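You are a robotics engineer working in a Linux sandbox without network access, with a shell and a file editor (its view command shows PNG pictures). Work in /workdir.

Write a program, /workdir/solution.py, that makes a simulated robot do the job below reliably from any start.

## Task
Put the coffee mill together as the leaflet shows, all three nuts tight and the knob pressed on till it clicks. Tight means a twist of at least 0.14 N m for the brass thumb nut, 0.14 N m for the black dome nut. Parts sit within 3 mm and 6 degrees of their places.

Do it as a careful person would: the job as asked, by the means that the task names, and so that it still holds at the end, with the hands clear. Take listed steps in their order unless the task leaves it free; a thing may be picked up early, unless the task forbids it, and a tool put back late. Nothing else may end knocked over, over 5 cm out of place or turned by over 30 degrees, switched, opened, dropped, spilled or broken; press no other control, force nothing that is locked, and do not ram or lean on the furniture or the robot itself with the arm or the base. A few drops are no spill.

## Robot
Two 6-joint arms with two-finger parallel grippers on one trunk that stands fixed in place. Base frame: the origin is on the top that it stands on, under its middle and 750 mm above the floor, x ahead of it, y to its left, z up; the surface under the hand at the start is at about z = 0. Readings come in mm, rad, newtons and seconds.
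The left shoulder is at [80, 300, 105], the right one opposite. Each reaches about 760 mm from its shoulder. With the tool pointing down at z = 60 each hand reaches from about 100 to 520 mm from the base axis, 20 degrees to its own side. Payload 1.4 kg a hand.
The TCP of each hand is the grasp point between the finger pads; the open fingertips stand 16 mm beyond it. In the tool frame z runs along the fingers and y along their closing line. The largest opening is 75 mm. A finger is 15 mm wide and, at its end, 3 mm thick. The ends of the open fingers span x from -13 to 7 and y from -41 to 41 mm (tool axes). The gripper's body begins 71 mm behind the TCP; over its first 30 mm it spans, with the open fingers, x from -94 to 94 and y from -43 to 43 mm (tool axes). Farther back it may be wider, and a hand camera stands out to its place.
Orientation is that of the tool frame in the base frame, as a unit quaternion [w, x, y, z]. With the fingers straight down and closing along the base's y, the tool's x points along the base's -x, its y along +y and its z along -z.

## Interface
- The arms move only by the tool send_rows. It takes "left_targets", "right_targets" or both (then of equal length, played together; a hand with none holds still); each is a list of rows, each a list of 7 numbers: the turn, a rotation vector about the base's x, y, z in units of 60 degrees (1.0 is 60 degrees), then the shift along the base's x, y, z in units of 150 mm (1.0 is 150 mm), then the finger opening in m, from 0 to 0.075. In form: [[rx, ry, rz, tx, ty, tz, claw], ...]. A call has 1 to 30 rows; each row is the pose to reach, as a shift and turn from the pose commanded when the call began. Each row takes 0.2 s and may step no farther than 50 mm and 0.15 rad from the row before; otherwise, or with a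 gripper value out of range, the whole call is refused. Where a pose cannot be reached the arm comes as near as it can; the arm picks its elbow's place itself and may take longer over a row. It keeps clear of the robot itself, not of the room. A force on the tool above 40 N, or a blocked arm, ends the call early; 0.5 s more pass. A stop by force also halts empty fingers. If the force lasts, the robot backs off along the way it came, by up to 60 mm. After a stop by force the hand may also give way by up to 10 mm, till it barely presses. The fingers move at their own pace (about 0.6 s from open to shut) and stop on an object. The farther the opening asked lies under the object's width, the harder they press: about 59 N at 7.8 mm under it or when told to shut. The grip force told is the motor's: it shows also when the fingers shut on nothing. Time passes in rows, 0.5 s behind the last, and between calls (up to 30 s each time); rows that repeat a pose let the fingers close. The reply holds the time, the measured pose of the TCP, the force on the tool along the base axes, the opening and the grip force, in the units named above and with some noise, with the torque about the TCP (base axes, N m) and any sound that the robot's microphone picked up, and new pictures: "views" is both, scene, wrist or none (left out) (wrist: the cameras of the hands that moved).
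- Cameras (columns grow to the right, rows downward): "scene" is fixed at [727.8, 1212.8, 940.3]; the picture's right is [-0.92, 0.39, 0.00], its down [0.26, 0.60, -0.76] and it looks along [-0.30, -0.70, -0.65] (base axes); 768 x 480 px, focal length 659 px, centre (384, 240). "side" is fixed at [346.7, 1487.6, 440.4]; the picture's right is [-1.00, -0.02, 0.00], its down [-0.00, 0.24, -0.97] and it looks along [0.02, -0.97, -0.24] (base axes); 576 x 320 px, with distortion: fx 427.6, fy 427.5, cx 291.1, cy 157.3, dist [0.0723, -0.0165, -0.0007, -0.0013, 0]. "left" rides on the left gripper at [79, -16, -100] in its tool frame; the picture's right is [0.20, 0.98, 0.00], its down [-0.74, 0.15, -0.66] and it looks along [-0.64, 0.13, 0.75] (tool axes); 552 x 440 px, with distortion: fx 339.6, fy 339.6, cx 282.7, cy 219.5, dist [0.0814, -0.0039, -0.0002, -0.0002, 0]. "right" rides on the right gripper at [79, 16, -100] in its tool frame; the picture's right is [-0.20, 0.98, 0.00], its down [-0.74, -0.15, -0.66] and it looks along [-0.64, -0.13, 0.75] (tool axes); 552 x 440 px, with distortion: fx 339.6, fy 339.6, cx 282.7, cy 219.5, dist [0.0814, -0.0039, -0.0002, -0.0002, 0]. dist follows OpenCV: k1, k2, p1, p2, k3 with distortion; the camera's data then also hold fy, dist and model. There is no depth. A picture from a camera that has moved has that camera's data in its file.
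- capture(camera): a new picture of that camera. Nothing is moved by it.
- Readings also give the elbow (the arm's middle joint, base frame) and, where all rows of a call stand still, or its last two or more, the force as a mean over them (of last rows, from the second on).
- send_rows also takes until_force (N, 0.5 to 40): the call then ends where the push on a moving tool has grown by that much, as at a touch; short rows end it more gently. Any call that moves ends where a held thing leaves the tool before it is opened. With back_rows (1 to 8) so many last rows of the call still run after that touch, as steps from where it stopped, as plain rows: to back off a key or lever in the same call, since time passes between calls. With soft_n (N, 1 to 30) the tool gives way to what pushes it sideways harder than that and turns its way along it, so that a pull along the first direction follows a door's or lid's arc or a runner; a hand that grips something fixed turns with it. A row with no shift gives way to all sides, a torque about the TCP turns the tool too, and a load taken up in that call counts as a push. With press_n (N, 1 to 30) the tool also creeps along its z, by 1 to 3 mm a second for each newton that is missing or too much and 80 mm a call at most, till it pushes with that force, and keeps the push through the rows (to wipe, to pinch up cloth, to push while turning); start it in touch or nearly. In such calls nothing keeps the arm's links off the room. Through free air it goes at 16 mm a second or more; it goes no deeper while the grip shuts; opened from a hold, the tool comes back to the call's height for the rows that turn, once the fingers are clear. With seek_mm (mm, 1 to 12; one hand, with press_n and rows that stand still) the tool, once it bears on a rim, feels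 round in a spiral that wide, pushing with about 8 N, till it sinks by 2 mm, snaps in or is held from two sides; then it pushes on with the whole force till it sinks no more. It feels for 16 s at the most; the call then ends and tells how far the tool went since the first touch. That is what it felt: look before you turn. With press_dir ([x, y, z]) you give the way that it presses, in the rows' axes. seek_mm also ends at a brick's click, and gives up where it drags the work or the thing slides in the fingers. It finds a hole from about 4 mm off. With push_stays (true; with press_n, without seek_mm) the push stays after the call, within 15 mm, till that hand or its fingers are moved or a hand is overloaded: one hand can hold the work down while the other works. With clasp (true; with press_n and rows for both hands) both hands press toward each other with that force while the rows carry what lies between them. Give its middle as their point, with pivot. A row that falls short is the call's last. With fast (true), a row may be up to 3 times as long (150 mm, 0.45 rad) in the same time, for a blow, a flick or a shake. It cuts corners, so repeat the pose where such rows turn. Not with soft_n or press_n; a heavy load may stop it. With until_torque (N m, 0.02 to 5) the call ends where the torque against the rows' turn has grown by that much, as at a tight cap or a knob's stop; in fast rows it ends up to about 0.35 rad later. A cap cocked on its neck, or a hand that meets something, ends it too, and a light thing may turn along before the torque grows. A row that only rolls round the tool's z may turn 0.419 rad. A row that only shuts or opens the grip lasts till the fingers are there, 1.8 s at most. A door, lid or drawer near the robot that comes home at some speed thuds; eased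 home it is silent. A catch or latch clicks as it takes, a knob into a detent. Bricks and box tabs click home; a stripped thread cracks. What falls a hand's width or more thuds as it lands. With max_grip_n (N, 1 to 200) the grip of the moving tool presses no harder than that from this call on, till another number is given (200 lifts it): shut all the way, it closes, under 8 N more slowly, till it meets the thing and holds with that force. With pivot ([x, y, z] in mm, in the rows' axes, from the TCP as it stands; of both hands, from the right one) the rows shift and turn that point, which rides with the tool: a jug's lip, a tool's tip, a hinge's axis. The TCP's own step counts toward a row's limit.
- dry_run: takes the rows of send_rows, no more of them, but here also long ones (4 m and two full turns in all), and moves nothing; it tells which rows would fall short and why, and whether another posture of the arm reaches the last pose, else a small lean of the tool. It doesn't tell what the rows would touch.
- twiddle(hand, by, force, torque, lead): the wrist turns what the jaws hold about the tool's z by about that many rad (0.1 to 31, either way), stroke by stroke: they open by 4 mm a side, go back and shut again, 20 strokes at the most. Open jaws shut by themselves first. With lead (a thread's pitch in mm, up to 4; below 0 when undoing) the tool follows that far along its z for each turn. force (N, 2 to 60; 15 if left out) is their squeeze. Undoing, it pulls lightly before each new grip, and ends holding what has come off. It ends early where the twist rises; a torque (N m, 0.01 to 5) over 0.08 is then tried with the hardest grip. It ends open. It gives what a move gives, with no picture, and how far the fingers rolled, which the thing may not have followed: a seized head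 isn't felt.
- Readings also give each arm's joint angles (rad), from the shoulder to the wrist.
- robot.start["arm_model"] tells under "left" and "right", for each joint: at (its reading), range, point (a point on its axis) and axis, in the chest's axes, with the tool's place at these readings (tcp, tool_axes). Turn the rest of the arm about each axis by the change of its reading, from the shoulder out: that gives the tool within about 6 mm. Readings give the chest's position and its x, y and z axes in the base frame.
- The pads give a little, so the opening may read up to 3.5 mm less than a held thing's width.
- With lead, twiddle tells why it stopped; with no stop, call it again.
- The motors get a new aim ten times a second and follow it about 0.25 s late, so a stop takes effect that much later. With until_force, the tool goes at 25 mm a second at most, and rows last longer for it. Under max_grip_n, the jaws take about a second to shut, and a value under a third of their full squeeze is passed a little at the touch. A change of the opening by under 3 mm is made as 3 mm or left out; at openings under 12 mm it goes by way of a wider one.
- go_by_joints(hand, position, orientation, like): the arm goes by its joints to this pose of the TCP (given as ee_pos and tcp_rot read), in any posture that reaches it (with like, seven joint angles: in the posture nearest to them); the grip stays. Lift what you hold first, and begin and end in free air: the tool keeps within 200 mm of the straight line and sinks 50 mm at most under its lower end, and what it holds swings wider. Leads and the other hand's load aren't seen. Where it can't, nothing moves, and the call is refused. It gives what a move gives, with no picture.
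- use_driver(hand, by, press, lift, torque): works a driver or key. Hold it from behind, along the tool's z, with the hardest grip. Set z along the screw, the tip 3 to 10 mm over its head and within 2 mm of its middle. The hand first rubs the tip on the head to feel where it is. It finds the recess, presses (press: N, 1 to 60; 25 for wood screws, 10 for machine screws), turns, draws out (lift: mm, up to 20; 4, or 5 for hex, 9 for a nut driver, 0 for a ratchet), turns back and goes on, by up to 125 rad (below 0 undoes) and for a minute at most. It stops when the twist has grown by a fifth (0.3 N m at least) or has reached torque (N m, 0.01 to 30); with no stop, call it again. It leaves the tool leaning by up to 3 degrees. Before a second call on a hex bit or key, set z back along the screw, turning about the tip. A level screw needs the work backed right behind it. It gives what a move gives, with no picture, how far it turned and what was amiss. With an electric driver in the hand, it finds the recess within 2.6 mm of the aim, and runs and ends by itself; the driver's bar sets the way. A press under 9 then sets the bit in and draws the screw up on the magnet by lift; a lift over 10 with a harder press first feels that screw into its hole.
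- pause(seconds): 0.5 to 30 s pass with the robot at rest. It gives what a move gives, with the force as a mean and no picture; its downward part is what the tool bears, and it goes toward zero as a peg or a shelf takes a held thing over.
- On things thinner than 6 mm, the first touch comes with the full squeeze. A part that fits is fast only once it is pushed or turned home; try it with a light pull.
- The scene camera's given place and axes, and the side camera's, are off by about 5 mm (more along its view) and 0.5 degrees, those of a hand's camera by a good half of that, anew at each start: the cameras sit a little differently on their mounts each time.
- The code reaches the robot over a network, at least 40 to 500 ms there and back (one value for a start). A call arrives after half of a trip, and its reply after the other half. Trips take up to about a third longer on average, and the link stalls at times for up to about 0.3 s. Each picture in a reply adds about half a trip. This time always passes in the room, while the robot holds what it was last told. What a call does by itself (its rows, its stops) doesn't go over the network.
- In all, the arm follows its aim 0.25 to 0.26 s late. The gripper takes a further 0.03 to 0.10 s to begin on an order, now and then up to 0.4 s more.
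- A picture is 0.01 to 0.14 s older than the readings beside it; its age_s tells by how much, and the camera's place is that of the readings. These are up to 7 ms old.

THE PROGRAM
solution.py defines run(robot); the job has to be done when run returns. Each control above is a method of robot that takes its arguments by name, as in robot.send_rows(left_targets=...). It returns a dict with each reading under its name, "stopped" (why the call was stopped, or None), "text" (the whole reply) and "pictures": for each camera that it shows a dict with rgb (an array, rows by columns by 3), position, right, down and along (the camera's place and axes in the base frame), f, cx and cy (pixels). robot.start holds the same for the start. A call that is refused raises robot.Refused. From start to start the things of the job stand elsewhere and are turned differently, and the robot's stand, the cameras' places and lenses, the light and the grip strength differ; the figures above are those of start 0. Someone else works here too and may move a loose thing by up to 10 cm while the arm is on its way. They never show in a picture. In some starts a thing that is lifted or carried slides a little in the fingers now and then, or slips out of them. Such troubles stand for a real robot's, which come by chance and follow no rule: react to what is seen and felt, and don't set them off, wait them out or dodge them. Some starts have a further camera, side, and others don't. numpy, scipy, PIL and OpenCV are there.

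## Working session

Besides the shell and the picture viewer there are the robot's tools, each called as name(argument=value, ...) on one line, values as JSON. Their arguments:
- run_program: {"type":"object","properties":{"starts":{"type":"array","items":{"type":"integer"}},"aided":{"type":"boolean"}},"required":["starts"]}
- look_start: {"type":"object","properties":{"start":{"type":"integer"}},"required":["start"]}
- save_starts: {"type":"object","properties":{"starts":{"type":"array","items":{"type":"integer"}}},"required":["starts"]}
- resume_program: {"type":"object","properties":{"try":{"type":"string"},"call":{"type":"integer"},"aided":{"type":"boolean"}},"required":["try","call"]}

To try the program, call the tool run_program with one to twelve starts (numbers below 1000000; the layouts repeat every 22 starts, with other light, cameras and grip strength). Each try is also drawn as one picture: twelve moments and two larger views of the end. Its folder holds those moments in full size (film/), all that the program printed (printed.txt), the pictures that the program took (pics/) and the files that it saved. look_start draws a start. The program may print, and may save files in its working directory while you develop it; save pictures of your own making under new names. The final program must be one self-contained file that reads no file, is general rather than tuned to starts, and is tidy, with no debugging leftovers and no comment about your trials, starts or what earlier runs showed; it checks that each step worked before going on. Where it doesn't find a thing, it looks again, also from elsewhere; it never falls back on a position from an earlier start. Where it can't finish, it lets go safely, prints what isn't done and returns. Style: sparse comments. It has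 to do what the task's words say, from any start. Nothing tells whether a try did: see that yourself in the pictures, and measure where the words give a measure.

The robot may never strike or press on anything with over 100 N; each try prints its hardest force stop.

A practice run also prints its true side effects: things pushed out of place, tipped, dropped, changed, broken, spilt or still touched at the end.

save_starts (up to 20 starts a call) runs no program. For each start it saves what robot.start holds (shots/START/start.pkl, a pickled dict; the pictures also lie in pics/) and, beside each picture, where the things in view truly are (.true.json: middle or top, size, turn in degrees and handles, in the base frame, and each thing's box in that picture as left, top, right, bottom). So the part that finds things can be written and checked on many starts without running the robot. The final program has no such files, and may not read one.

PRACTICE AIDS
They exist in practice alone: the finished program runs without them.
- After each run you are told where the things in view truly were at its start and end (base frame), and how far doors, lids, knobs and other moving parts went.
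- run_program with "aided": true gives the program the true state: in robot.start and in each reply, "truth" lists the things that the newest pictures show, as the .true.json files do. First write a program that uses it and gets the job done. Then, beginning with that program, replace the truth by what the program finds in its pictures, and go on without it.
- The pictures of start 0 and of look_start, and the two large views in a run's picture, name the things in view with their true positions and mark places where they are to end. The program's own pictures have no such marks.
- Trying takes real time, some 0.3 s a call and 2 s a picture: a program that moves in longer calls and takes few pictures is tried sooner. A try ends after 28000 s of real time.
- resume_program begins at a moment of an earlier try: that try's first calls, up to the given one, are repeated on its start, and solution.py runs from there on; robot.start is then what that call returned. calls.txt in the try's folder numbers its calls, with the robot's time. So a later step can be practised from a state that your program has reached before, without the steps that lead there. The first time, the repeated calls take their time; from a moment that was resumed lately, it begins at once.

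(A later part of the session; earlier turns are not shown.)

run_program(starts=[321,323,324,326,328,308,309,311,312,314,317,320], aided=false)

```text
start 321: the program ran to its end; ended at 1137 s after 588 calls; force stops 0; side effects: none; picture: runs/038_start321/film.png
truly, at the start (base frame, mm): coffee mill body middle [359.0, 165.0, 47.0], turned 138.0 degrees; grounds drawer middle [451.0, 418.0, 21.0], turned -135.0 degrees; ring burr middle [271.0, 394.0, 11.0], turned -57.0 degrees; burr spindle middle [174.0, 114.0, 63.0], turned -126.0 degrees; copper hopper middle [728.0, 454.0, 23.0], turned 95.0 degrees; hopper lid middle [111.0, -146.0, 7.0], turned 147.0 degrees; grind wheel middle [52.0, 167.0, 5.0], turned 155.0 degrees; steel crank middle [285.0, 305.0, 12.0], turned -123.0 degrees; brass thumb nut middle [550.0, 283.0, 8.0], turned -158.0 degrees; brass thumb nut middle [411.0, 314.0, 8.0], turned 56.0 degrees; black dome nut middle [134.0, -21.0, 10.0], turned -20.0 degrees; crank knob middle [347.0, 482.0, 13.0], turned -150.0 degrees; leaflet middle [530.0, 9.0, 133.0], turned -138.0 degrees; spindle block middle [174.0, 114.0, 7.0], turned -126.0 degrees
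truly, at the end (base frame, mm): coffee mill body middle [335.0, 139.0, 47.0], turned 135.0 degrees; grounds drawer middle [355.0, 160.0, 31.0], turned 135.0 degrees; ring burr middle [335.0, 140.0, 73.0], turned -45.0 degrees; burr spindle middle [336.0, 140.0, 111.0], turned -135.0 degrees; copper hopper middle [335.0, 140.0, 99.0], turned -45.0 degrees; hopper lid middle [336.0, 140.0, 129.0], turned -137.0 degrees; grind wheel middle [51.0, 168.0, 5.0], turned 155.0 degrees; steel crank middle [285.0, 305.0, 12.0], turned -123.0 degrees; brass thumb nut middle [408.0, 140.0, 89.0], turned -180.0 degrees; brass thumb nut middle [264.0, 140.0, 89.0], turned 29.0 degrees; black dome nut middle [134.0, -21.0, 10.0], turned -20.0 degrees; crank knob middle [347.0, 482.0, 13.0], turned -150.0 degrees
the wheel is held fast
the left arm is held up
the left arm is held up
the left arm is held up
the left arm is held up
the left arm is held up
the left arm is held up
the left arm is held up
Not in place: wheel, crank, dome, knob
t 1137.2

start 323: the program ran to its end; ended at 2257 s after 1051 calls; force stops 0; side effects: none; picture: runs/038_start323/film.png
truly, at the start (base frame, mm): coffee mill body middle [176.0, 16.0, 47.0], turned -41.0 degrees; grounds drawer middle [233.0, 262.0, 21.0], turned -95.0 degrees; ring burr middle [172.0, -436.0, 11.0], turned -177.0 degrees; burr spindle middle [141.0, -161.0, 63.0], turned -61.0 degrees; copper hopper middle [199.0, 414.0, 23.0], turned 1.0 degrees; hopper lid middle [192.0, -281.0, 7.0], turned 148.0 degrees; grind wheel middle [378.0, -404.0, 5.0], turned -16.0 degrees; steel crank middle [294.0, -125.0, 12.0], turned -166.0 degrees; brass thumb nut middle [421.0, 480.0, 8.0], turned 94.0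 degrees; brass thumb nut middle [357.0, 9.0, 8.0], turned 121.0 degrees; black dome nut middle [332.0, -185.0, 10.0], turned 94.0 degrees; crank knob middle [327.0, 145.0, 13.0], turned -6.0 degrees; leaflet middle [530.0, 94.0, 133.0], turned -95.0 degrees; spindle block middle [141.0, -161.0, 7.0], turned -61.0 degrees; ring shelf middle [218.0, -565.0, 6.0], turned -90.0 degrees; ring shelf middle [341.0, -670.0, 6.0], turned -90.0 degrees
truly, at the end (base frame, mm): coffee mill body middle [175.0, 25.0, 47.0], turned 164.0 degrees; grounds drawer middle [184.0, 51.0, 31.0], turned 164.0 degrees; ring burr middle [175.0, 26.0, 73.0], turned -16.0 degrees; burr spindle middle [175.0, 26.0, 111.0], turned -123.0 degrees; copper hopper middle [176.0, 26.0, 99.0], turned -16.0 degrees; hopper lid middle [176.0, 26.0, 129.0], turned -116.0 degrees; grind wheel middle [175.0, 26.0, 141.0], turned 59.0 degrees; steel crank middle [135.0, 38.0, 158.0], turned 163.0 degrees; brass thumb nut middle [239.0, 60.0, 89.0], turned 46.0 degrees; brass thumb nut middle [112.0, -9.0, 89.0], turned -7.0 degrees; black dome nut middle [174.0, 26.0, 164.0], turned -172.0 degrees; crank knob middle [93.0, 51.0, 173.0], turned -46.0 degrees; ring shelf middle [218.0, -565.0, 6.0], turned -90.0 degrees; wooden pillar middle [228.0, -680.0, 60.0], turned -90.0 degrees; wooden pillar middle [176.0, -680.0, 60.0], turned -90.0 degrees; spindle block middle [141.0, -162.0, 7.0], turned -61.0 degrees
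The mill is put together.
t 2256.4

start 324: the program ran to its end; ended at 1588 s after 762 calls; force stops 0; side effects: none; picture: runs/038_start324/film.png
truly, at the start (base frame, mm): coffee mill body middle [381.0, 154.0, 47.0], turned 3.0 degrees; grounds drawer middle [208.0, 355.0, 21.0], turned 70.0 degrees; ring burr middle [151.0, -32.0, 11.0], turned 94.0 degrees; burr spindle middle [161.0, 174.0, 63.0], turned -146.0 degrees; copper hopper middle [450.0, 548.0, 23.0], turned -180.0 degrees; hopper lid middle [107.0, -145.0, 7.0], turned 38.0 degrees; grind wheel middle [24.0, 139.0, 5.0], turned 6.0 degrees; steel crank middle [216.0, 56.0, 12.0], turned -63.0 degrees; brass thumb nut middle [414.0, 302.0, 8.0], turned -122.0 degrees; brass thumb nut middle [668.0, 327.0, 8.0], turned -3.0 degrees; black dome nut middle [99.0, 53.0, 10.0], turned 51.0 degrees; crank knob middle [369.0, 369.0, 13.0], turned -130.0 degrees; spindle block middle [161.0, 174.0, 7.0], turned -146.0 degrees; leaflet middle [499.0, -77.0, 133.0], turned -132.0 degrees; ring shelf middle [-92.0, -361.0, 6.0], turned -135.0 degrees
truly, at the end (base frame, mm): coffee mill body middle [370.0, 153.0, 47.0], turned -15.0 degrees; grounds drawer middle [362.0, 125.0, 31.0], turned -15.0 degrees; ring burr middle [369.0, 152.0, 73.0], turned 165.0 degrees; burr spindle middle [370.0, 151.0, 111.0], turned -120.0 degrees; copper hopper middle [369.0, 151.0, 99.0], turned 165.0 degrees; hopper lid middle [370.0, 151.0, 129.0], turned 90.0 degrees; grind wheel middle [370.0, 151.0, 141.0], turned 50.0 degrees; steel crank middle [411.0, 140.0, 158.0], turned -15.0 degrees; brass thumb nut middle [307.0, 115.0, 89.0], turned 94.0 degrees; black dome nut middle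 [371.0, 150.0, 164.0], turned -52.0 degrees; crank knob middle [453.0, 129.0, 173.0], turned 127.0 degrees
the fingers have lost the nut 1
the nut 2 slipped out of the fingers
the lid slipped out of the fingers
The mill is put together.
t 1588.0

start 326: the program ran to its end; ended at 1477 s after 697 calls; force stops 0; side effects: none; picture: runs/038_start326/film.png
truly, at the start (base frame, mm): coffee mill body middle [132.0, 522.0, 47.0], turned -161.0 degrees; grounds drawer middle [184.0, 702.0, 21.0], turned -81.0 degrees; ring burr middle [281.0, 521.0, 11.0], turned -158.0 degrees; burr spindle middle [260.0, 303.0, 63.0], turned -72.0 degrees; copper hopper middle [69.0, 902.0, 23.0], turned -37.0 degrees; hopper lid middle [401.0, 232.0, 7.0], turned -59.0 degrees; grind wheel middle [130.0, 60.0, 5.0], turned 107.0 degrees; steel crank middle [365.0, 50.0, 12.0], turned 161.0 degrees; brass thumb nut middle [355.0, 563.0, 8.0], turned -143.0 degrees; brass thumb nut middle [305.0, 738.0, 8.0], turned 41.0 degrees; black dome nut middle [290.0, 207.0, 10.0], turned -149.0 degrees; crank knob middle [362.0, 708.0, 13.0], turned 29.0 degrees; spindle block middle [260.0, 303.0, 7.0], turned -72.0 degrees; wooden pillar middle [228.0, -280.0, 60.0], turned -90.0 degrees; ring shelf middle [341.0, -170.0, 6.0], turned -90.0 degrees; wooden pillar middle [228.0, -230.0, 60.0], turned -90.0 degrees
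truly, at the end (base frame, mm): coffee mill body middle [185.0, 86.0, 47.0], turned -1.0 degrees; grounds drawer middle [184.0, 57.0, 32.0], turned -1.0 degrees; ring burr middle [185.0, 85.0, 73.0], turned 179.0 degrees; burr spindle middle [186.0, 84.0, 111.0], turned 163.0 degrees; copper hopper middle [185.0, 84.0, 99.0], turned 179.0 degrees; hopper lid middle [186.0, 84.0, 129.0], turned -116.0 degrees; grind wheel middle [186.0, 84.0, 141.0], turned 115.0 degrees; steel crank middle [228.0, 83.0, 158.0], turned -2.0 degrees; brass thumb nut middle [237.0, 135.0, 89.0], turned 171.0 degrees; brass thumb nut middle [133.0, 35.0, 89.0], turned -152.0 degrees; black dome nut middle [187.0, 84.0, 164.0], turned -78.0 degrees; crank knob middle [272.0, 81.0, 173.0], turned 171.0 degrees; wooden pillar middle [228.0, -280.0, 60.0], turned -90.0 degrees; wooden pillar middle [176.0, -280.0, 60.0], turned -90.0 degrees; wooden pillar middle [228.0, -230.0, 60.0], turned -90.0 degrees; wooden pillar middle [176.0, -230.0, 60.0], turned -90.0 degrees
The mill is put together.
t 1477.3

start 328: the program ran to its end; ended at 1539 s after 758 calls; force stops 0; side effects: none; picture: runs/038_start328/film.png
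truly, at the start (base frame, mm): coffee mill body middle [315.0, 393.0, 47.0], turned -85.0 degrees; grounds drawer middle [118.0, 612.0, 21.0], turned 105.0 degrees; ring burr middle [145.0, 418.0, 11.0], turned 8.0 degrees; burr spindle middle [191.0, 220.0, 63.0], turned -96.0 degrees; copper hopper middle [203.0, 823.0, 23.0], turned 98.0 degrees; hopper lid middle [115.0, 81.0, 7.0], turned -93.0 degrees; grind wheel middle [133.0, -25.0, 5.0], turned 103.0 degrees; steel crank middle [321.0, 242.0, 12.0], turned -99.0 degrees; brass thumb nut middle [312.0, 871.0, 8.0], turned 175.0 degrees; brass thumb nut middle [234.0, 582.0, 8.0], turned -1.0 degrees; crank knob middle [351.0, 621.0, 13.0], turned -65.0 degrees; ring shelf middle [341.0, -270.0, 6.0], turned -90.0 degrees; wooden pillar middle [228.0, -280.0, 60.0], turned -90.0 degrees; wooden pillar middle [228.0, -330.0, 60.0], turned -90.0 degrees; wooden pillar middle [228.0, -380.0, 60.0], turned -90.0 degrees; leaflet middle [539.0, 467.0, 133.0], turned -84.0 degrees
truly, at the end (base frame, mm): coffee mill body middle [331.0, 95.0, 47.0], turned 91.0 degrees; grounds drawer middle [359.0, 95.0, 31.0], turned 91.0 degrees; ring burr middle [332.0, 95.0, 73.0], turned -88.0 degrees; burr spindle middle [331.0, 96.0, 111.0], turned -13.0 degrees; copper hopper middle [331.0, 95.0, 99.0], turned -88.0 degrees; hopper lid middle [331.0, 96.0, 129.0], turned -67.0 degrees; grind wheel middle [331.0, 96.0, 141.0], turned 146.0 degrees; steel crank middle [330.0, 138.0, 158.0], turned 92.0 degrees; brass thumb nut middle [384.0, 45.0, 89.0], turned 62.0 degrees; brass thumb nut middle [279.0, 145.0, 89.0], turned -119.0 degrees; black dome nut middle [331.0, 97.0, 164.0], turned 60.0 degrees; crank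 knob middle [328.0, 182.0, 173.0], turned -124.0 degrees; wooden pillar middle [228.0, -380.0, 60.0], turned -90.0 degrees; valve needle middle [202.0, -428.0, 62.0], turned -90.0 degrees; wooden pillar middle [176.0, -380.0, 60.0], turned -90.0 degrees; wooden pillar middle [228.0, -330.0, 60.0], turned -90.0 degrees
The mill is put together.
t 1539.3

start 308: the program ran to its end; ended at 1672 s after 717 calls; force stops 0; side effects: none; picture: runs/038_start308/film.png
truly, at the start (base frame, mm): coffee mill body middle [452.0, 196.0, 47.0], turned -42.0 degrees; grounds drawer middle [291.0, 322.0, 21.0], turned -68.0 degrees; ring burr middle [15.0, 135.0, 11.0], turned 83.0 degrees; burr spindle middle [188.0, 161.0, 63.0], turned -154.0 degrees; copper hopper middle [549.0, 561.0, 23.0], turned 9.0 degrees; hopper lid middle [96.0, -66.0, 7.0], turned -33.0 degrees; grind wheel middle [256.0, -2.0, 5.0], turned 45.0 degrees; steel crank middle [309.0, 98.0, 12.0], turned 171.0 degrees; brass thumb nut middle [690.0, 477.0, 8.0], turned -57.0 degrees; brass thumb nut middle [535.0, 265.0, 8.0], turned 50.0 degrees; black dome nut middle [209.0, 67.0, 10.0], turned 104.0 degrees; crank knob middle [470.0, 364.0, 13.0], turned 75.0 degrees; spindle block middle [188.0, 161.0, 7.0], turned -154.0 degrees; leaflet middle [609.0, 32.0, 133.0], turned -130.0 degrees
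truly, at the end (base frame, mm): coffee mill body middle [452.0, 197.0, 47.0], turned -42.0 degrees; grounds drawer middle [434.0, 175.0, 31.0], turned -42.0 degrees; ring burr middle [452.0, 195.0, 73.0], turned 138.0 degrees; burr spindle middle [452.0, 195.0, 111.0], turned 51.0 degrees; copper hopper middle [452.0, 195.0, 99.0], turned -42.0 degrees; hopper lid middle [452.0, 195.0, 129.0], turned 63.0 degrees; grind wheel middle [452.0, 195.0, 141.0], turned 103.0 degrees; steel crank middle [483.0, 167.0, 158.0], turned -42.0 degrees; brass thumb nut middle [524.0, 200.0, 89.0], turned -103.0 degrees; brass thumb nut middle [380.0, 192.0, 89.0], turned 63.0 degrees; black dome nut middle [453.0, 194.0, 165.0], turned -137.0 degrees; crank knob middle [516.0, 137.0, 173.0], turned -80.0 degrees
The mill is put together.
t 1672.2

start 309: the program ran to its end; ended at 1609 s after 662 calls; force stops 0; side effects: none; picture: runs/038_start309/film.png
truly, at the start (base frame, mm): coffee mill body middle [243.0, 432.0, 47.0], turned -3.0 degrees; grounds drawer middle [64.0, 498.0, 21.0], turned 1.0 degrees; ring burr middle [326.0, 173.0, 11.0], turned 57.0 degrees; burr spindle middle [168.0, 219.0, 63.0], turned -69.0 degrees; copper hopper middle [34.0, 725.0, 23.0], turned 26.0 degrees; hopper lid middle [203.0, 11.0, 7.0], turned 39.0 degrees; grind wheel middle [253.0, 176.0, 5.0], turned 79.0 degrees; steel crank middle [341.0, 24.0, 12.0], turned -138.0 degrees; brass thumb nut middle [441.0, 448.0, 8.0], turned 102.0 degrees; brass thumb nut middle [210.0, 611.0, 8.0], turned -29.0 degrees; black dome nut middle [151.0, 313.0, 10.0], turned -52.0 degrees; crank knob middle [331.0, 619.0, 13.0], turned 138.0 degrees; ring shelf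 middle [341.0, -270.0, 6.0], turned -90.0 degrees; wooden pillar middle [228.0, -280.0, 60.0], turned -90.0 degrees; wooden pillar middle [228.0, -330.0, 60.0], turned -90.0 degrees; wooden pillar middle [228.0, -380.0, 60.0], turned -90.0 degrees
truly, at the end (base frame, mm): coffee mill body middle [323.0, 311.0, 47.0], turned 179.0 degrees; grounds drawer middle [324.0, 339.0, 31.0], turned 179.0 degrees; ring burr middle [323.0, 313.0, 73.0], turned 0.0 degrees; burr spindle middle [322.0, 313.0, 111.0], turned -105.0 degrees; copper hopper middle [323.0, 313.0, 99.0], turned -1.0 degrees; hopper lid middle [322.0, 313.0, 129.0], turned 107.0 degrees; grind wheel middle [322.0, 313.0, 141.0], turned 104.0 degrees; steel crank middle [280.0, 313.0, 157.0], turned 180.0 degrees; brass thumb nut middle [272.0, 262.0, 89.0], turned 104.0 degrees; brass thumb nut middle [375.0, 363.0, 89.0], turned -88.0 degrees; black dome nut middle [321.0, 313.0, 164.0], turned -165.0 degrees; crank knob middle [235.0, 313.0, 172.0], turned -151.0 degrees; wooden pillar middle [228.0, -380.0, 60.0], turned -90.0 degrees; valve needle middle [202.0, -428.0, 62.0], turned -90.0 degrees; wooden pillar middle [176.0, -380.0, 60.0], turned -90.0 degrees; wooden pillar middle [228.0, -330.0, 60.0], turned -90.0 degrees
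The mill is put together.
t 1608.7

start 311: the program ran to its end; ended at 1203 s after 555 calls; force stops 0; side effects: none; picture: runs/038_start311/film.png
truly, at the start (base frame, mm): coffee mill body middle [282.0, 364.0, 47.0], turned -11.0 degrees; grounds drawer middle [365.0, 145.0, 21.0], turned 54.0 degrees; ring burr middle [201.0, 138.0, 11.0], turned -145.0 degrees; burr spindle middle [115.0, 86.0, 63.0], turned -163.0 degrees; copper hopper middle [411.0, 560.0, 23.0], turned 111.0 degrees; hopper lid middle [-94.0, 75.0, 7.0], turned 134.0 degrees; grind wheel middle [311.0, 24.0, 5.0], turned -104.0 degrees; steel crank middle [242.0, -61.0, 12.0], turned -135.0 degrees; brass thumb nut middle [454.0, 394.0, 8.0], turned 147.0 degrees; brass thumb nut middle [226.0, 228.0, 8.0], turned -44.0 degrees; black dome nut middle [37.0, 132.0, 10.0], turned 118.0 degrees; crank knob middle [593.0, 490.0, 13.0], turned -92.0 degrees; leaflet middle [458.0, -35.0, 133.0], turned -136.0 degrees; spindle block middle [115.0, 86.0, 7.0], turned -163.0 degrees
truly, at the end (base frame, mm): coffee mill body middle [336.0, 327.0, 47.0], turned 14.0 degrees; grounds drawer middle [344.0, 300.0, 31.0], turned 14.0 degrees; ring burr middle [337.0, 326.0, 73.0], turned -165.0 degrees; burr spindle middle [336.0, 326.0, 111.0], turned -76.0 degrees; copper hopper middle [336.0, 325.0, 99.0], turned 14.0 degrees; hopper lid middle [-94.0, 75.0, 7.0], turned 134.0 degrees; grind wheel middle [311.0, 24.0, 5.0], turned -104.0 degrees; steel crank middle [242.0, -61.0, 12.0], turned -135.0 degrees; brass thumb nut middle [373.0, 388.0, 89.0], turned -35.0 degrees; black dome nut middle [37.0, 132.0, 10.0], turned 118.0 degrees; crank knob middle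 [593.0, 490.0, 13.0], turned -92.0 degrees
the ring does not go in
the ring slipped out of the fingers
the nut 2 slipped out of the fingers
the nut 2 is out of reach
the nut 2 is out of reach
the nut 2 is out of reach
the nut 2 is out of reach
the nut 2 is out of reach
the nut 2 is out of reach
the nut 2 is out of reach
Not in place: nut 2, lid, wheel, crank, dome, knob
t 1203.0

start 312: the program ran to its end; ended at 2790 s after 1640 calls; force stops 0; side effects: none; picture: runs/038_start312/film.png
truly, at the start (base frame, mm): coffee mill body middle [224.0, 349.0, 47.0], turned -79.0 degrees; grounds drawer middle [164.0, 546.0, 21.0], turned 91.0 degrees; ring burr middle [-6.0, 101.0, 11.0], turned -131.0 degrees; burr spindle middle [144.0, 178.0, 63.0], turned -94.0 degrees; copper hopper middle [241.0, 719.0, 23.0], turned 14.0 degrees; hopper lid middle [362.0, 5.0, 7.0], turned -62.0 degrees; grind wheel middle [384.0, 114.0, 5.0], turned 79.0 degrees; steel crank middle [237.0, 106.0, 12.0], turned -178.0 degrees; brass thumb nut middle [360.0, 541.0, 8.0], turned -50.0 degrees; brass thumb nut middle [439.0, 595.0, 8.0], turned -44.0 degrees; black dome nut middle [359.0, 242.0, 10.0], turned 169.0 degrees; crank knob middle [474.0, 520.0, 13.0], turned 11.0 degrees; ring shelf middle [341.0, -320.0, 6.0], turned -90.0 degrees; leaflet middle [549.0, 258.0, 133.0], turned -95.0 degrees; wooden pillar middle [228.0, -330.0, 60.0], turned -90.0 degrees; wooden pillar middle [228.0, -380.0, 60.0], turned -90.0 degrees
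truly, at the end (base frame, mm): coffee mill body middle [308.0, 378.0, 47.0], turned 165.0 degrees; grounds drawer middle [100.0, 563.0, 21.0], turned 86.0 degrees; ring burr middle [-6.0, 101.0, 11.0], turned -131.0 degrees; burr spindle middle [144.0, 178.0, 63.0], turned -94.0 degrees; copper hopper middle [241.0, 719.0, 23.0], turned 14.0 degrees; hopper lid middle [362.0, 5.0, 7.0], turned -62.0 degrees; grind wheel middle [384.0, 114.0, 5.0], turned 79.0 degrees; steel crank middle [237.0, 106.0, 12.0], turned -178.0 degrees; brass thumb nut middle [360.0, 541.0, 8.0], turned -50.0 degrees; brass thumb nut middle [439.0, 595.0, 8.0], turned -44.0 degrees; black dome nut middle [359.0, 242.0, 10.0], turned 169.0 degrees; crank knob middle [474.0, 520.0, 13.0], turned 11.0 degrees; wooden pillar middle [228.0, -380.0, 60.0], turned -90.0 degrees; wooden pillar middle [228.0, -430.0, 60.0], turned -90.0 degrees; wooden pillar middle [228.0, -330.0, 60.0], turned -90.0 degrees; wooden pillar middle [176.0, -380.0, 60.0], turned -90.0 degrees
the drawer does not go in
the drawer does not go in
the drawer does not go in
the drawer slipped out of the fingers
the drawer does not go in
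the drawer does not go in
the drawer does not go in
the drawer does not go in
the drawer does not go in
Not in place: drawer, ring, spindle, hopper, nut 1, nut 2, lid, wheel, crank, dome, knob
t 2789.7

start 314: the program ran to its end; ended at 1876 s after 841 calls; force stops 0; side effects: none; picture: runs/038_start314/film.png
truly, at the start (base frame, mm): coffee mill body middle [130.0, 463.0, 47.0], turned 163.0 degrees; grounds drawer middle [326.0, 480.0, 21.0], turned 71.0 degrees; ring burr middle [292.0, 323.0, 11.0], turned 72.0 degrees; burr spindle middle [192.0, 116.0, 63.0], turned -67.0 degrees; copper hopper middle [257.0, 734.0, 23.0], turned 16.0 degrees; hopper lid middle [325.0, 229.0, 7.0], turned -89.0 degrees; grind wheel middle [383.0, -94.0, 5.0], turned 22.0 degrees; steel crank middle [179.0, 236.0, 12.0], turned -47.0 degrees; brass thumb nut middle [49.0, 641.0, 8.0], turned -70.0 degrees; brass thumb nut middle [506.0, 647.0, 8.0], turned 123.0 degrees; black dome nut middle [130.0, -11.0, 10.0], turned -80.0 degrees; crank knob middle [416.0, 610.0, 13.0], turned 178.0 degrees; ring shelf middle [341.0, -370.0, 6.0], turned -90.0 degrees; leaflet middle [527.0, 165.0, 133.0], turned -89.0 degrees; wooden pillar middle [228.0, -380.0, 60.0], turned -90.0 degrees; wooden pillar middle [228.0, -430.0, 60.0], turned -90.0 degrees
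truly, at the end (base frame, mm): coffee mill body middle [297.0, 29.0, 47.0], turned -45.0 degrees; grounds drawer middle [276.0, 10.0, 31.0], turned -45.0 degrees; ring burr middle [296.0, 28.0, 73.0], turned -45.0 degrees; copper hopper middle [296.0, 28.0, 99.0], turned -45.0 degrees; hopper lid middle [296.0, 27.0, 129.0], turned -119.0 degrees; grind wheel middle [296.0, 27.0, 141.0], turned -25.0 degrees; steel crank middle [325.0, -3.0, 158.0], turned -45.0 degrees; brass thumb nut middle [368.0, 28.0, 89.0], turned 166.0 degrees; brass thumb nut middle [224.0, 28.0, 89.0], turned 25.0 degrees; black dome nut middle [297.0, 26.0, 164.0], turned 149.0 degrees; crank knob middle [356.0, -35.0, 173.0], turned 157.0 degrees; wooden pillar middle [228.0, -430.0, 60.0], turned -90.0 degrees; wooden pillar middle [228.0, -380.0, 60.0], turned -90.0 degrees; wooden pillar middle [176.0, -430.0, 60.0], turned -90.0 degrees; wooden pillar middle [176.0, -380.0, 60.0], turned -90.0 degrees; wooden pillar middle [228.0, -480.0, 60.0], turned -90.0 degrees
The mill is put together.
t 1876.4

start 317: the program ran to its end; ended at 975 s after 412 calls; force stops 0; side effects: none; picture: runs/038_start317/film.png
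truly, at the start (base frame, mm): coffee mill body middle [290.0, 23.0, 47.0], turned 57.0 degrees; grounds drawer middle [405.0, 376.0, 21.0], turned -166.0 degrees; ring burr middle [230.0, 186.0, 11.0], turned -118.0 degrees; burr spindle middle [165.0, 109.0, 63.0], turned -138.0 degrees; copper hopper middle [520.0, 554.0, 23.0], turned 97.0 degrees; hopper lid middle [123.0, -113.0, 7.0], turned -47.0 degrees; grind wheel middle [378.0, 223.0, 5.0], turned 121.0 degrees; steel crank middle [88.0, 153.0, 12.0], turned -128.0 degrees; brass thumb nut middle [775.0, 386.0, 8.0], turned -32.0 degrees; brass thumb nut middle [606.0, 255.0, 8.0], turned 168.0 degrees; black dome nut middle [103.0, 7.0, 10.0], turned -29.0 degrees; crank knob middle [580.0, 354.0, 13.0], turned -41.0 degrees; spindle block middle [165.0, 109.0, 7.0], turned -138.0 degrees; leaflet middle [554.0, -21.0, 133.0], turned -131.0 degrees; ring shelf middle [-92.0, -361.0, 6.0], turned -135.0 degrees
truly, at the end (base frame, mm): coffee mill body middle [292.0, 12.0, 47.0], turned 135.0 degrees; grounds drawer middle [312.0, 32.0, 31.0], turned 135.0 degrees; ring burr middle [293.0, 13.0, 73.0], turned -46.0 degrees; burr spindle middle [293.0, 13.0, 111.0], turned -138.0 degrees; copper hopper middle [294.0, 12.0, 99.0], turned -45.0 degrees; hopper lid middle [123.0, -113.0, 7.0], turned -47.0 degrees; grind wheel middle [378.0, 223.0, 5.0], turned 121.0 degrees; steel crank middle [88.0, 153.0, 12.0], turned -128.0 degrees; brass thumb nut middle [648.0, 206.0, 8.0], turned -180.0 degrees; brass thumb nut middle [221.0, 13.0, 89.0], turned 136.0 degrees; black dome nut middle [103.0, 7.0, 10.0], turned -29.0 degrees; crank knob middle [571.0, 354.0, 13.0], turned -116.0 degrees
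the hopper slipped out of the fingers
the nut 2 slipped out of the fingers
the left arm is held up
the nut 2 is out of reach
the nut 2 is out of reach
the nut 2 is out of reach
the nut 2 is out of reach
the nut 2 is out of reach
the nut 2 is out of reach
Not in place: nut 2, lid, wheel, crank, dome, knob
t 974.6

start 320: the program ran to its end; ended at 1739 s after 791 calls; force stops 0; side effects: none; picture: runs/038_start320/film.png
truly, at the start (base frame, mm): coffee mill body middle [245.0, 439.0, 47.0], turned -119.0 degrees; grounds drawer middle [271.0, 737.0, 21.0], turned -67.0 degrees; ring burr middle [348.0, 287.0, 11.0], turned 57.0 degrees; burr spindle middle [249.0, 263.0, 63.0], turned -120.0 degrees; copper hopper middle [64.0, 713.0, 23.0], turned 178.0 degrees; hopper lid middle [327.0, 47.0, 7.0], turned 90.0 degrees; grind wheel middle [226.0, -32.0, 5.0], turned 38.0 degrees; steel crank middle [123.0, 195.0, 12.0], turned 91.0 degrees; brass thumb nut middle [297.0, 628.0, 8.0], turned 61.0 degrees; brass thumb nut middle [185.0, 866.0, 8.0], turned 13.0 degrees; black dome nut middle [100.0, 430.0, 10.0], turned -42.0 degrees; crank knob middle [307.0, 918.0, 13.0], turned 110.0 degrees; leaflet middle [534.0, 280.0, 133.0], turned -81.0 degrees; ring shelf middle [341.0, -270.0, 6.0], turned -90.0 degrees; wooden pillar middle [228.0, -280.0, 60.0], turned -90.0 degrees; wooden pillar middle [228.0, -330.0, 60.0], turned -90.0 degrees
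truly, at the end (base frame, mm): coffee mill body middle [236.0, 103.0, 47.0], turned 74.0 degrees; grounds drawer middle [263.0, 96.0, 31.0], turned 74.0 degrees; ring burr middle [237.0, 103.0, 73.0], turned 74.0 degrees; burr spindle middle [237.0, 104.0, 111.0], turned 59.0 degrees; copper hopper middle [237.0, 103.0, 99.0], turned 75.0 degrees; hopper lid middle [237.0, 104.0, 129.0], turned 105.0 degrees; grind wheel middle [238.0, 104.0, 141.0], turned 37.0 degrees; steel crank middle [249.0, 144.0, 158.0], turned 74.0 degrees; brass thumb nut middle [202.0, 166.0, 89.0], turned -69.0 degrees; brass thumb nut middle [273.0, 40.0, 89.0], turned -132.0 degrees; black dome nut middle [237.0, 104.0, 164.0], turned -32.0 degrees; crank knob middle [261.0, 186.0, 173.0], turned 33.0 degrees; wooden pillar middle [228.0, -380.0, 60.0], turned -90.0 degrees; valve needle middle [202.0, -428.0, 62.0], turned -90.0 degrees; wooden pillar middle [176.0, -380.0, 60.0], turned -90.0 degrees; wooden pillar middle [228.0, -330.0, 60.0], turned -90.0 degrees
the crank slipped out of the fingers
The mill is put together.
t 1738.8
```

```bash
cd /workdir; cat src/90_job.py
```

```text
# ---------------------------------------------------------------- the job

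WEIGHT = 13.0
DROOP = turned(np.eye(4), vec(0, 12.5 * DEG, 0), vec(19.5, 0, 0))


class Job:
    def __init__(self, robot):
        self.world = World(robot)
        self.planner, self.finder, self.undo = Planner(self.world), Finder(self.world), {}
        self.troubles, self.surveyed, self.pointings = 0, False, 0

    # ------------------------------------------------------------ taking and putting down

    def grasp(self, move):
        """Shut the fingers on a thing as planned. False if it isn't where it was thought to be."""
        world, arm, thing, hold, G = self.world, move.arm, move.thing, move.hold, move.G
        was, rise = thing.T, self.planner.rise(thing)
        world.open(arm, hold.opening + 4 * (hold.shut == 0))
        world.travel(arm, arm.nearest(lifted(was @ G, rise), 10))
        if not world.check(arm, thing) or norm(thing.middle - apply(was, thing.solid.middle)) > 15:
            return False
        path, others = [arm.nearest(lifted(thing.T @ G, h), 2) for h in (15, 0)], world.obstacles(skip=[thing])
        if any(q is None for q in path) or world.room(arm, path, hold.opening, None, others, -2) < -2:
            return False
        arm.opening = hold.opening
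        arm.line(lifted(thing.T @ G, min(rise, 22)))
        if not world.look(arm, thing)[thing]:
            world.rise(arm, rise)
            thing.lose(thing.middle)
            return False
        arm.line(lifted(thing.T @ G, 1), 6)
        world.look(arm, thing)
        arm.settle(thing.T @ G, 0.8)
        arm.jaws(hold.shut)
        if abs(arm.width + 1.5 * (1 if hold.shut == 0 else -1) - hold.width) < 4:
            return True
        self.planner.whim += 0.5
        arm.jaws(hold.opening)
        world.rise(arm, rise)
        return False

    def take(self, move):
        world, arm, thing, rise = self.world, move.arm, move.thing, self.planner.rise(move.thing)
        if not self.grasp(move):
            return False
        origin = self.undo[thing].goal if thing.on(world["body"]) and thing in self.undo else thing.T
        self.undo[thing] = Move(arm, thing, move.hold, move.G, thing.T if thing.name == "body" else origin)
        world.attach(arm, thing, apply(move.G, PAD))
        start, arm.load, arm.heard = arm.T, WEIGHT * (thing.name == "body"), ""
        if not arm.line(lifted(start, rise), 8, 15):
            raise Stuck(f"the {thing.name} is held fast")
        world.watch(arm)
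        return True

    def put(self, move):
        """Set the held thing down on the table at the move's goal."""
        world, arm, thing = self.world, move.arm, move.thing

        def tool(height):
            return lifted(move.goal @ inv(thing.node.T), height)

        if thing.name != "body":
            world.travel(arm, arm.nearest(tool(RISE), 15))
        world.look(arm, *world.near(move.goal[:3, 3]))
        arm.line(tool(8), 10, 15)
        for depth in (3, 8):
            arm.line(tool(-depth), 5, 10)
            if thing.T[2, 3] - move.goal[2, 3] > 1.5 - depth:
                break
        self.let_go(arm, move.hold.opening, None)
        world.rise(arm, RISE)
        world.check(arm, thing)

    def let_go(self, arm, opening, parent):
        thing, arm.held, arm.load = arm.held, None, 0.0
        arm.follow([arm.q], 8)
        if parent:
            thing.hang(parent, spread(1.0, 2.0))
        else:
            thing.lay(thing.T, 2)
        arm.jaws(opening)

    def shift(self, move):
        if self.take(move):
            self.put(move)

    def fetch(self, thing):
        """Get a part into a hand that can fit it; it may have to be brought nearer, turned or freed first."""
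        for _ in range(10):
            self.finder.find_lost()
            move = self.planner.to_seat(thing)
            if move and self.take(move):
                return move
            if not move:
                self.rearrange(thing)
        raise Stuck(f"the {thing.name} could not be taken")

    def rearrange(self, thing):
        planner = self.planner
        move = planner.to_spot(thing) or planner.to_clear(thing, planner.can_take)
        if move or not self.nudge(thing):
            move = move or planner.to_clear(thing, planner.nudging)
            if not move:
                raise Stuck(f"the {thing.name} is out of reach")
            self.shift(move)

    def nudge(self, thing):
        """Push or draw a thing over the table. False if there is no way to."""
        world, was, plan = self.world, thing.middle, self.planner.nudging(thing)
        if not plan:
            return False
        arm, width, T, push = plan
        if not arm.held:
            world.open(arm, width)
        world.travel(arm, arm.nearest(lifted(T, RISE), 10))
        if world.check(arm, thing) and norm(thing.middle - was) < 15:
            T = shifted(T, (thing.middle - was) * (1, 1, 0))
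            arm.line(lifted(T, RISE), within=12)
            arm.load = -1.5
            arm.line(T, 8, 12)
            arm.line(shifted(T, push), 7, 12)
            arm.load = 0.0
            world.rise(arm, RISE + 10)
            thing.lose(thing.middle + push / 2)
        return True

    def draw_in(self):
        """Use the spindle, while it is in the hand, as a hook for what lies beyond the fingers' reach."""
        planner = self.planner
        for _ in range(6):
            far = [t for t in planner.loose() if planner.remoteness(t.middle) > 690]
            far = [t for t in far if planner.remoteness(t.middle) > 735 or not planner.can_take(t, planner.loose())]
            if not any(map(self.nudge, far)):
                return
            self.finder.find_lost()

    # ------------------------------------------------------------ the steps

    def place_body(self, body):
        planner = self.planner
        if any(t.parent is body for t in self.world.things.values()):
            planner.site, body.done = body.T, True
            return
        moved = np.array([planner.choose_site()])
        for _ in range(10):
            self.finder.find_lost()
            blockers = [thing for thing, blocks, _ in planner.in_the_way(planner.site[None], moved) if blocks[0]]
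            if blockers:
                self.rearrange(blockers[0])
                continue
            if moved[0]:
                move = planner.to_site(planner.site)
                if not move:
                    break
                if not self.take(move):
                    continue
                move.arm.follow(move.path, 16)
                self.put(move)
                if not body.known or norm(twist(planner.site, body.T) * (1, 1, 1, 150, 150, 150)) > 30:
                    break
            planner.site, body.done = body.T, True
            return
        raise Stuck("the body could not be set in a good place")

    def insert(self, thing):
        """Fetch a part and bring it into its seat; it is still held."""
        move = self.fetch(thing)
        if thing.name == "spindle":
            self.draw_in()
        for wary in (thing.name == "knob", True):
            fitting = Fitting(self.world, move)
            if fitting.lower(wary) or thing.name == "knob" and fitting.snapped():
                return move, fitting
            fitting.withdraw()
        self.planner.shunned.append(move.arm.T)
        raise Stuck(f"the {thing.name} does not go in")

    def release(self, move, fitting, height):
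        """Let go of a part, which then comes to rest at this height in its seat."""
        thing, seat = move.thing, fitting.seat
        place = move.goal @ seat.frame @ flat(0, 0, fitting.turn, height) @ inv(seat.frame)
        if thing.name == "crank":
            place = place @ DROOP
        self.let_go(move.arm, move.hold.opening, fitting.parent)
        thing.put(place, spread((0.6, 0.6, 0.4), (0.5, 0.5, 2)), fitting.parent, LOOSE.get(thing.name, spread(1.0, 2.0)))
        self.world.rise(move.arm, 28)
        self.world.watch(move.arm, fitting.parent)

    def seated(self, arm, thing):
        """Whether the camera shows a part in its seat; a crank that isn't screwed down yet droops."""
        if not self.world.check(arm, thing):
            return False
        seat, T, droops = SEATS[thing.name], thing.node.T, thing.name == "crank"
        miss = seat.frame[:3, :3].T @ (T[:3, 3] - seat.place)
        return abs(miss[2] - 3.3 * droops) < 2.4 and norm(miss[:2]) < 2.8 and tilt_of(T) < (16 if droops else 4) * DEG

    def fit(self, thing):
        if thing.parent is self.world[SEATS[thing.name].parent]:
            arm = self.finder.approach(thing.middle, unit(thing.middle * (1, 1, 0)) - 1.5 * UP, 170, [thing])
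            thing.done = bool(arm) and self.seated(arm, thing)
        if not thing.done:
            move, fitting = self.insert(thing)
            self.release(move, fitting, 0.0)
            thing.done = self.seated(move.arm, thing)

    def fit_drawer(self, drawer):
        world, seat = self.world, SEATS["drawer"]
        if drawer.parent is None:
            move, fitting = self.insert(drawer)
            self.release(move, fitting, fitting.offset()[2])
        for beyond in (12, 30, 55):
            if not drawer.known:
                return
            arm, poses = self.planner.pushing(drawer)
            world.open(arm, 0)
            world.travel(arm, arm.nearest(poses[0]))
            if not world.check(arm, drawer):
                return
            arm, poses = self.planner.pushing(drawer, arm)
            arm.line(poses[1])
            arm.line(poses[2], 8)
            arm.play([arm.q + arm.yielded(arm.q, world["body"].T[:3, 1] * beyond / 3, (0, 0, 8))], 8)
            gap = (arm.T[:3, 3] - poses[2][:3, 3]) @ -world["body"].T[:3, 1]
            drawer.put(pose(np.add(seat.place, (0, -max(gap, 0), 0))), spread((1, 3, 0.3), 1), world["body"], spread(2, 2))
            arm.line(shifted(poses[2], world["body"].T[:3, 1] * -(max(gap, 0) + 10)), 10)
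            world.rise(arm, RISE)
            world.watch(arm, world["body"])
            if self.seated(arm, drawer):
                drawer.done = True
                return

    def take_on(self, nut):
        """Bring open fingers down round a nut, ready to turn it."""
        world, dome = self.world, nut.name == "dome"
        obstacles = world.obstacles(skip=[nut, world["crank"]] if dome else [nut])
        crank = yaw_of(world["crank"].T) if dome and not nut.fast else None
        plan = self.planner.turning(nut, world["body"].T, obstacles, crank)
        if not plan:
            raise Stuck(f"there is no room to turn the {nut.name}")
        turning = Turning(world, nut, *plan[1:])
        turning.enter()
        return turning

    def fit_nut(self, nut):
        """Screw a nut on. The spindle would spin with the dome nut, so the other hand bars the crank's way."""
        world, seat, crank = self.world, SEATS[nut.name], self.world["crank"]
        if nut.parent is None:
            move, fitting = self.insert(nut)
            self.release(move, fitting, seat.rest)
        turning = self.take_on(nut)
        helper = world.other(turning.arm)
        if turning.post:
            world.open(helper, 0)
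            world.travel(helper, helper.nearest(turning.post[0]), False)
            world.watch(helper, world["hopper"])
            helper.line(turning.post[1])
            crank.lose(crank.middle)
        tight = turning.tighten()
        nut.put(pose(seat.place), spread((0.4, 0.4, 0.3), 0.5), nut.parent, spread((1, 1, 4), 2))
        turning.leave()
        if turning.post:
            helper.line(turning.post[0], 8, 20)
            world.park(helper)
        nut.fast = nut.done = self.seated(turning.arm, nut) and tight

    def swing_crank(self):
        """Turn the crank by its nut to where the leaflet has it."""
        world, crank = self.world, self.world["crank"]
        for _ in range(3):
            if abs(self.crank_error()) < 6 * DEG:
                return
            turning = self.take_on(world["dome"])
            turn = self.crank_error()
            try:
                turning.turn_by(turn)
            finally:
                crank.lose(crank.middle)
            turning.leave()
            self.finder.find_lost()

    def fit_knob(self, knob):
        if knob.parent is None:
            self.swing_crank()
            move, fitting = self.insert(knob)
        else:
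            move = self.grip([knob.T])
            move.goal, move.arm.heard = flat(*SEATS["knob"].place[:2], yaw_of(knob.node.T), SEATS["knob"].place[2]), ""
            self.world.attach(move.arm, knob, apply(move.G, PAD))
            fitting = Fitting(self.world, move)
        try:
            fitting.press()
        finally:
            knob.fast |= fitting.snapped()
            if move.arm.holds and (knob.fast or fitting.offset()[2] < fitting.seat.clear):
                self.release(move, fitting, 0.0 if knob.fast else fitting.offset()[2])
        knob.done = self.seated(move.arm, knob) and knob.fast

    def grip(self, way):
        """Shut the fingers on the knob where it is, in a grip that can follow these poses."""
        ways = np.array([[way[-1], lifted(way[-1], 28)]])
        move = self.planner.choose(self.world["knob"], way[-1:], ways, np.zeros(1), SEATS["knob"])
        if not move or not self.grasp(move):
            raise Stuck("the knob could not be gripped")
        return move

    def crank_error(self):
        return wrap(yaw_of(self.world["body"].T) - yaw_of(self.world["crank"].T))

    def point_crank(self):
        """Lead the crank round by its knob, toward where the leaflet has it."""
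        world, knob = self.world, self.world["knob"]
        turn, axis = np.clip(self.crank_error(), -30 * DEG, 30 * DEG), world["spindle"].T[:3, 3]
        way = [shifted(knob.T, apply(turned(np.eye(4), UP * a, axis), knob.middle) - knob.middle)
               for a in np.linspace(0, turn, 4)[1:]]
        move = self.grip(way)
        arm, G = move.arm, inv(knob.T) @ move.arm.T
        for T in way:
            arm.line(T @ G, 6)
        arm.settle(way[-1] @ G, 1.0, counts=(1, 1, 0))
        arm.jaws(move.hold.opening)
        world.spin(bearing(apply(arm.T @ inv(G), knob.solid.middle) - axis))
        world.rise(arm, 28)
        world.check(arm, world["crank"])

    # ------------------------------------------------------------ the whole

    def put_back(self, move):
        if move.thing.name == "spindle" and tilt_of(move.goal) < 20 * DEG:
            move = Move(move.arm, move.thing, move.hold, move.G, inv(self.world["block"].T) @ move.goal)
            fitting = Fitting(self.world, move, STAND)
            fitting.lower()
            self.release(move, fitting, 0.0)
        else:
            self.put(move)

    def recover(self):
        """Empty the hands and take them out of the way."""
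        world = self.world
        for arm in sorted(world.arms, key=lambda a: a.T[2, 3]):
            thing, arm.load = arm.held, WEIGHT * (arm.held is world["body"])
            if thing and not arm.holds:
                arm.held, arm.load = None, 0.0
                thing.lose(thing.middle)
            elif thing:
                world.rise(arm, 30)
                self.put_back(self.undo[thing])
            elif arm.width > 5 and arm.squeeze > 5:
                arm.jaws(arm.width + 12)
            if norm((arm.q - arm.rest) * LEVER) > 30:
                world.rise(arm, RISE)
        for arm in world.arms:
            world.park(arm)

    def advance(self):
        """Do the first step that is still open. False if there is none."""
        world = self.world
        self.finder.find_lost()
        thing = next((world[name] for name in ("body", *SEATS) if not world[name].done), None)
        if thing:
            steps = {"body": self.place_body, "drawer": self.fit_drawer, "nut": self.fit_nut, "dome": self.fit_nut,
                     "knob": self.fit_knob}
            steps.get(thing.kind, self.fit)(thing)
            if not thing.done:
                raise Stuck(f"the {thing.name} is not in its place")
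        elif abs(self.crank_error()) > (1.5 + self.pointings / 2) * DEG and self.pointings < 8:
            self.pointings += 1
            self.point_crank()
        else:
            return False
        return True

    def attempt(self, action):
        """Whether an action went through."""
        try:
            action()
            return True
        except (Stuck, self.world.robot.Refused) as trouble:
            print(trouble)
            return False

    def work(self):
        if any(arm.held for arm in self.world.arms):
            self.recover()
        if not self.surveyed:
            self.finder.survey()
            self.surveyed = True
        while self.advance():
            self.troubles, self.planner.whim, self.planner.shunned = 0, 0.0, []

    def run(self):
        for arm in self.world.arms:
            self.attempt(lambda: self.world.wake(arm))
        for _ in range(30):
            if self.attempt(self.work) or self.troubles > 6:
                break
            self.troubles += 1
            self.planner.whim += 0.5
            self.attempt(self.recover)
        for _ in range(3):
            if self.attempt(self.recover):
                break
        missing = [name for name in SEATS if not (self.world[name].done and self.world[name].known)]
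        print("Not in place: " + ", ".join(missing) if missing else "The mill is put together.")


def run(robot):
    Job(robot).run()
```

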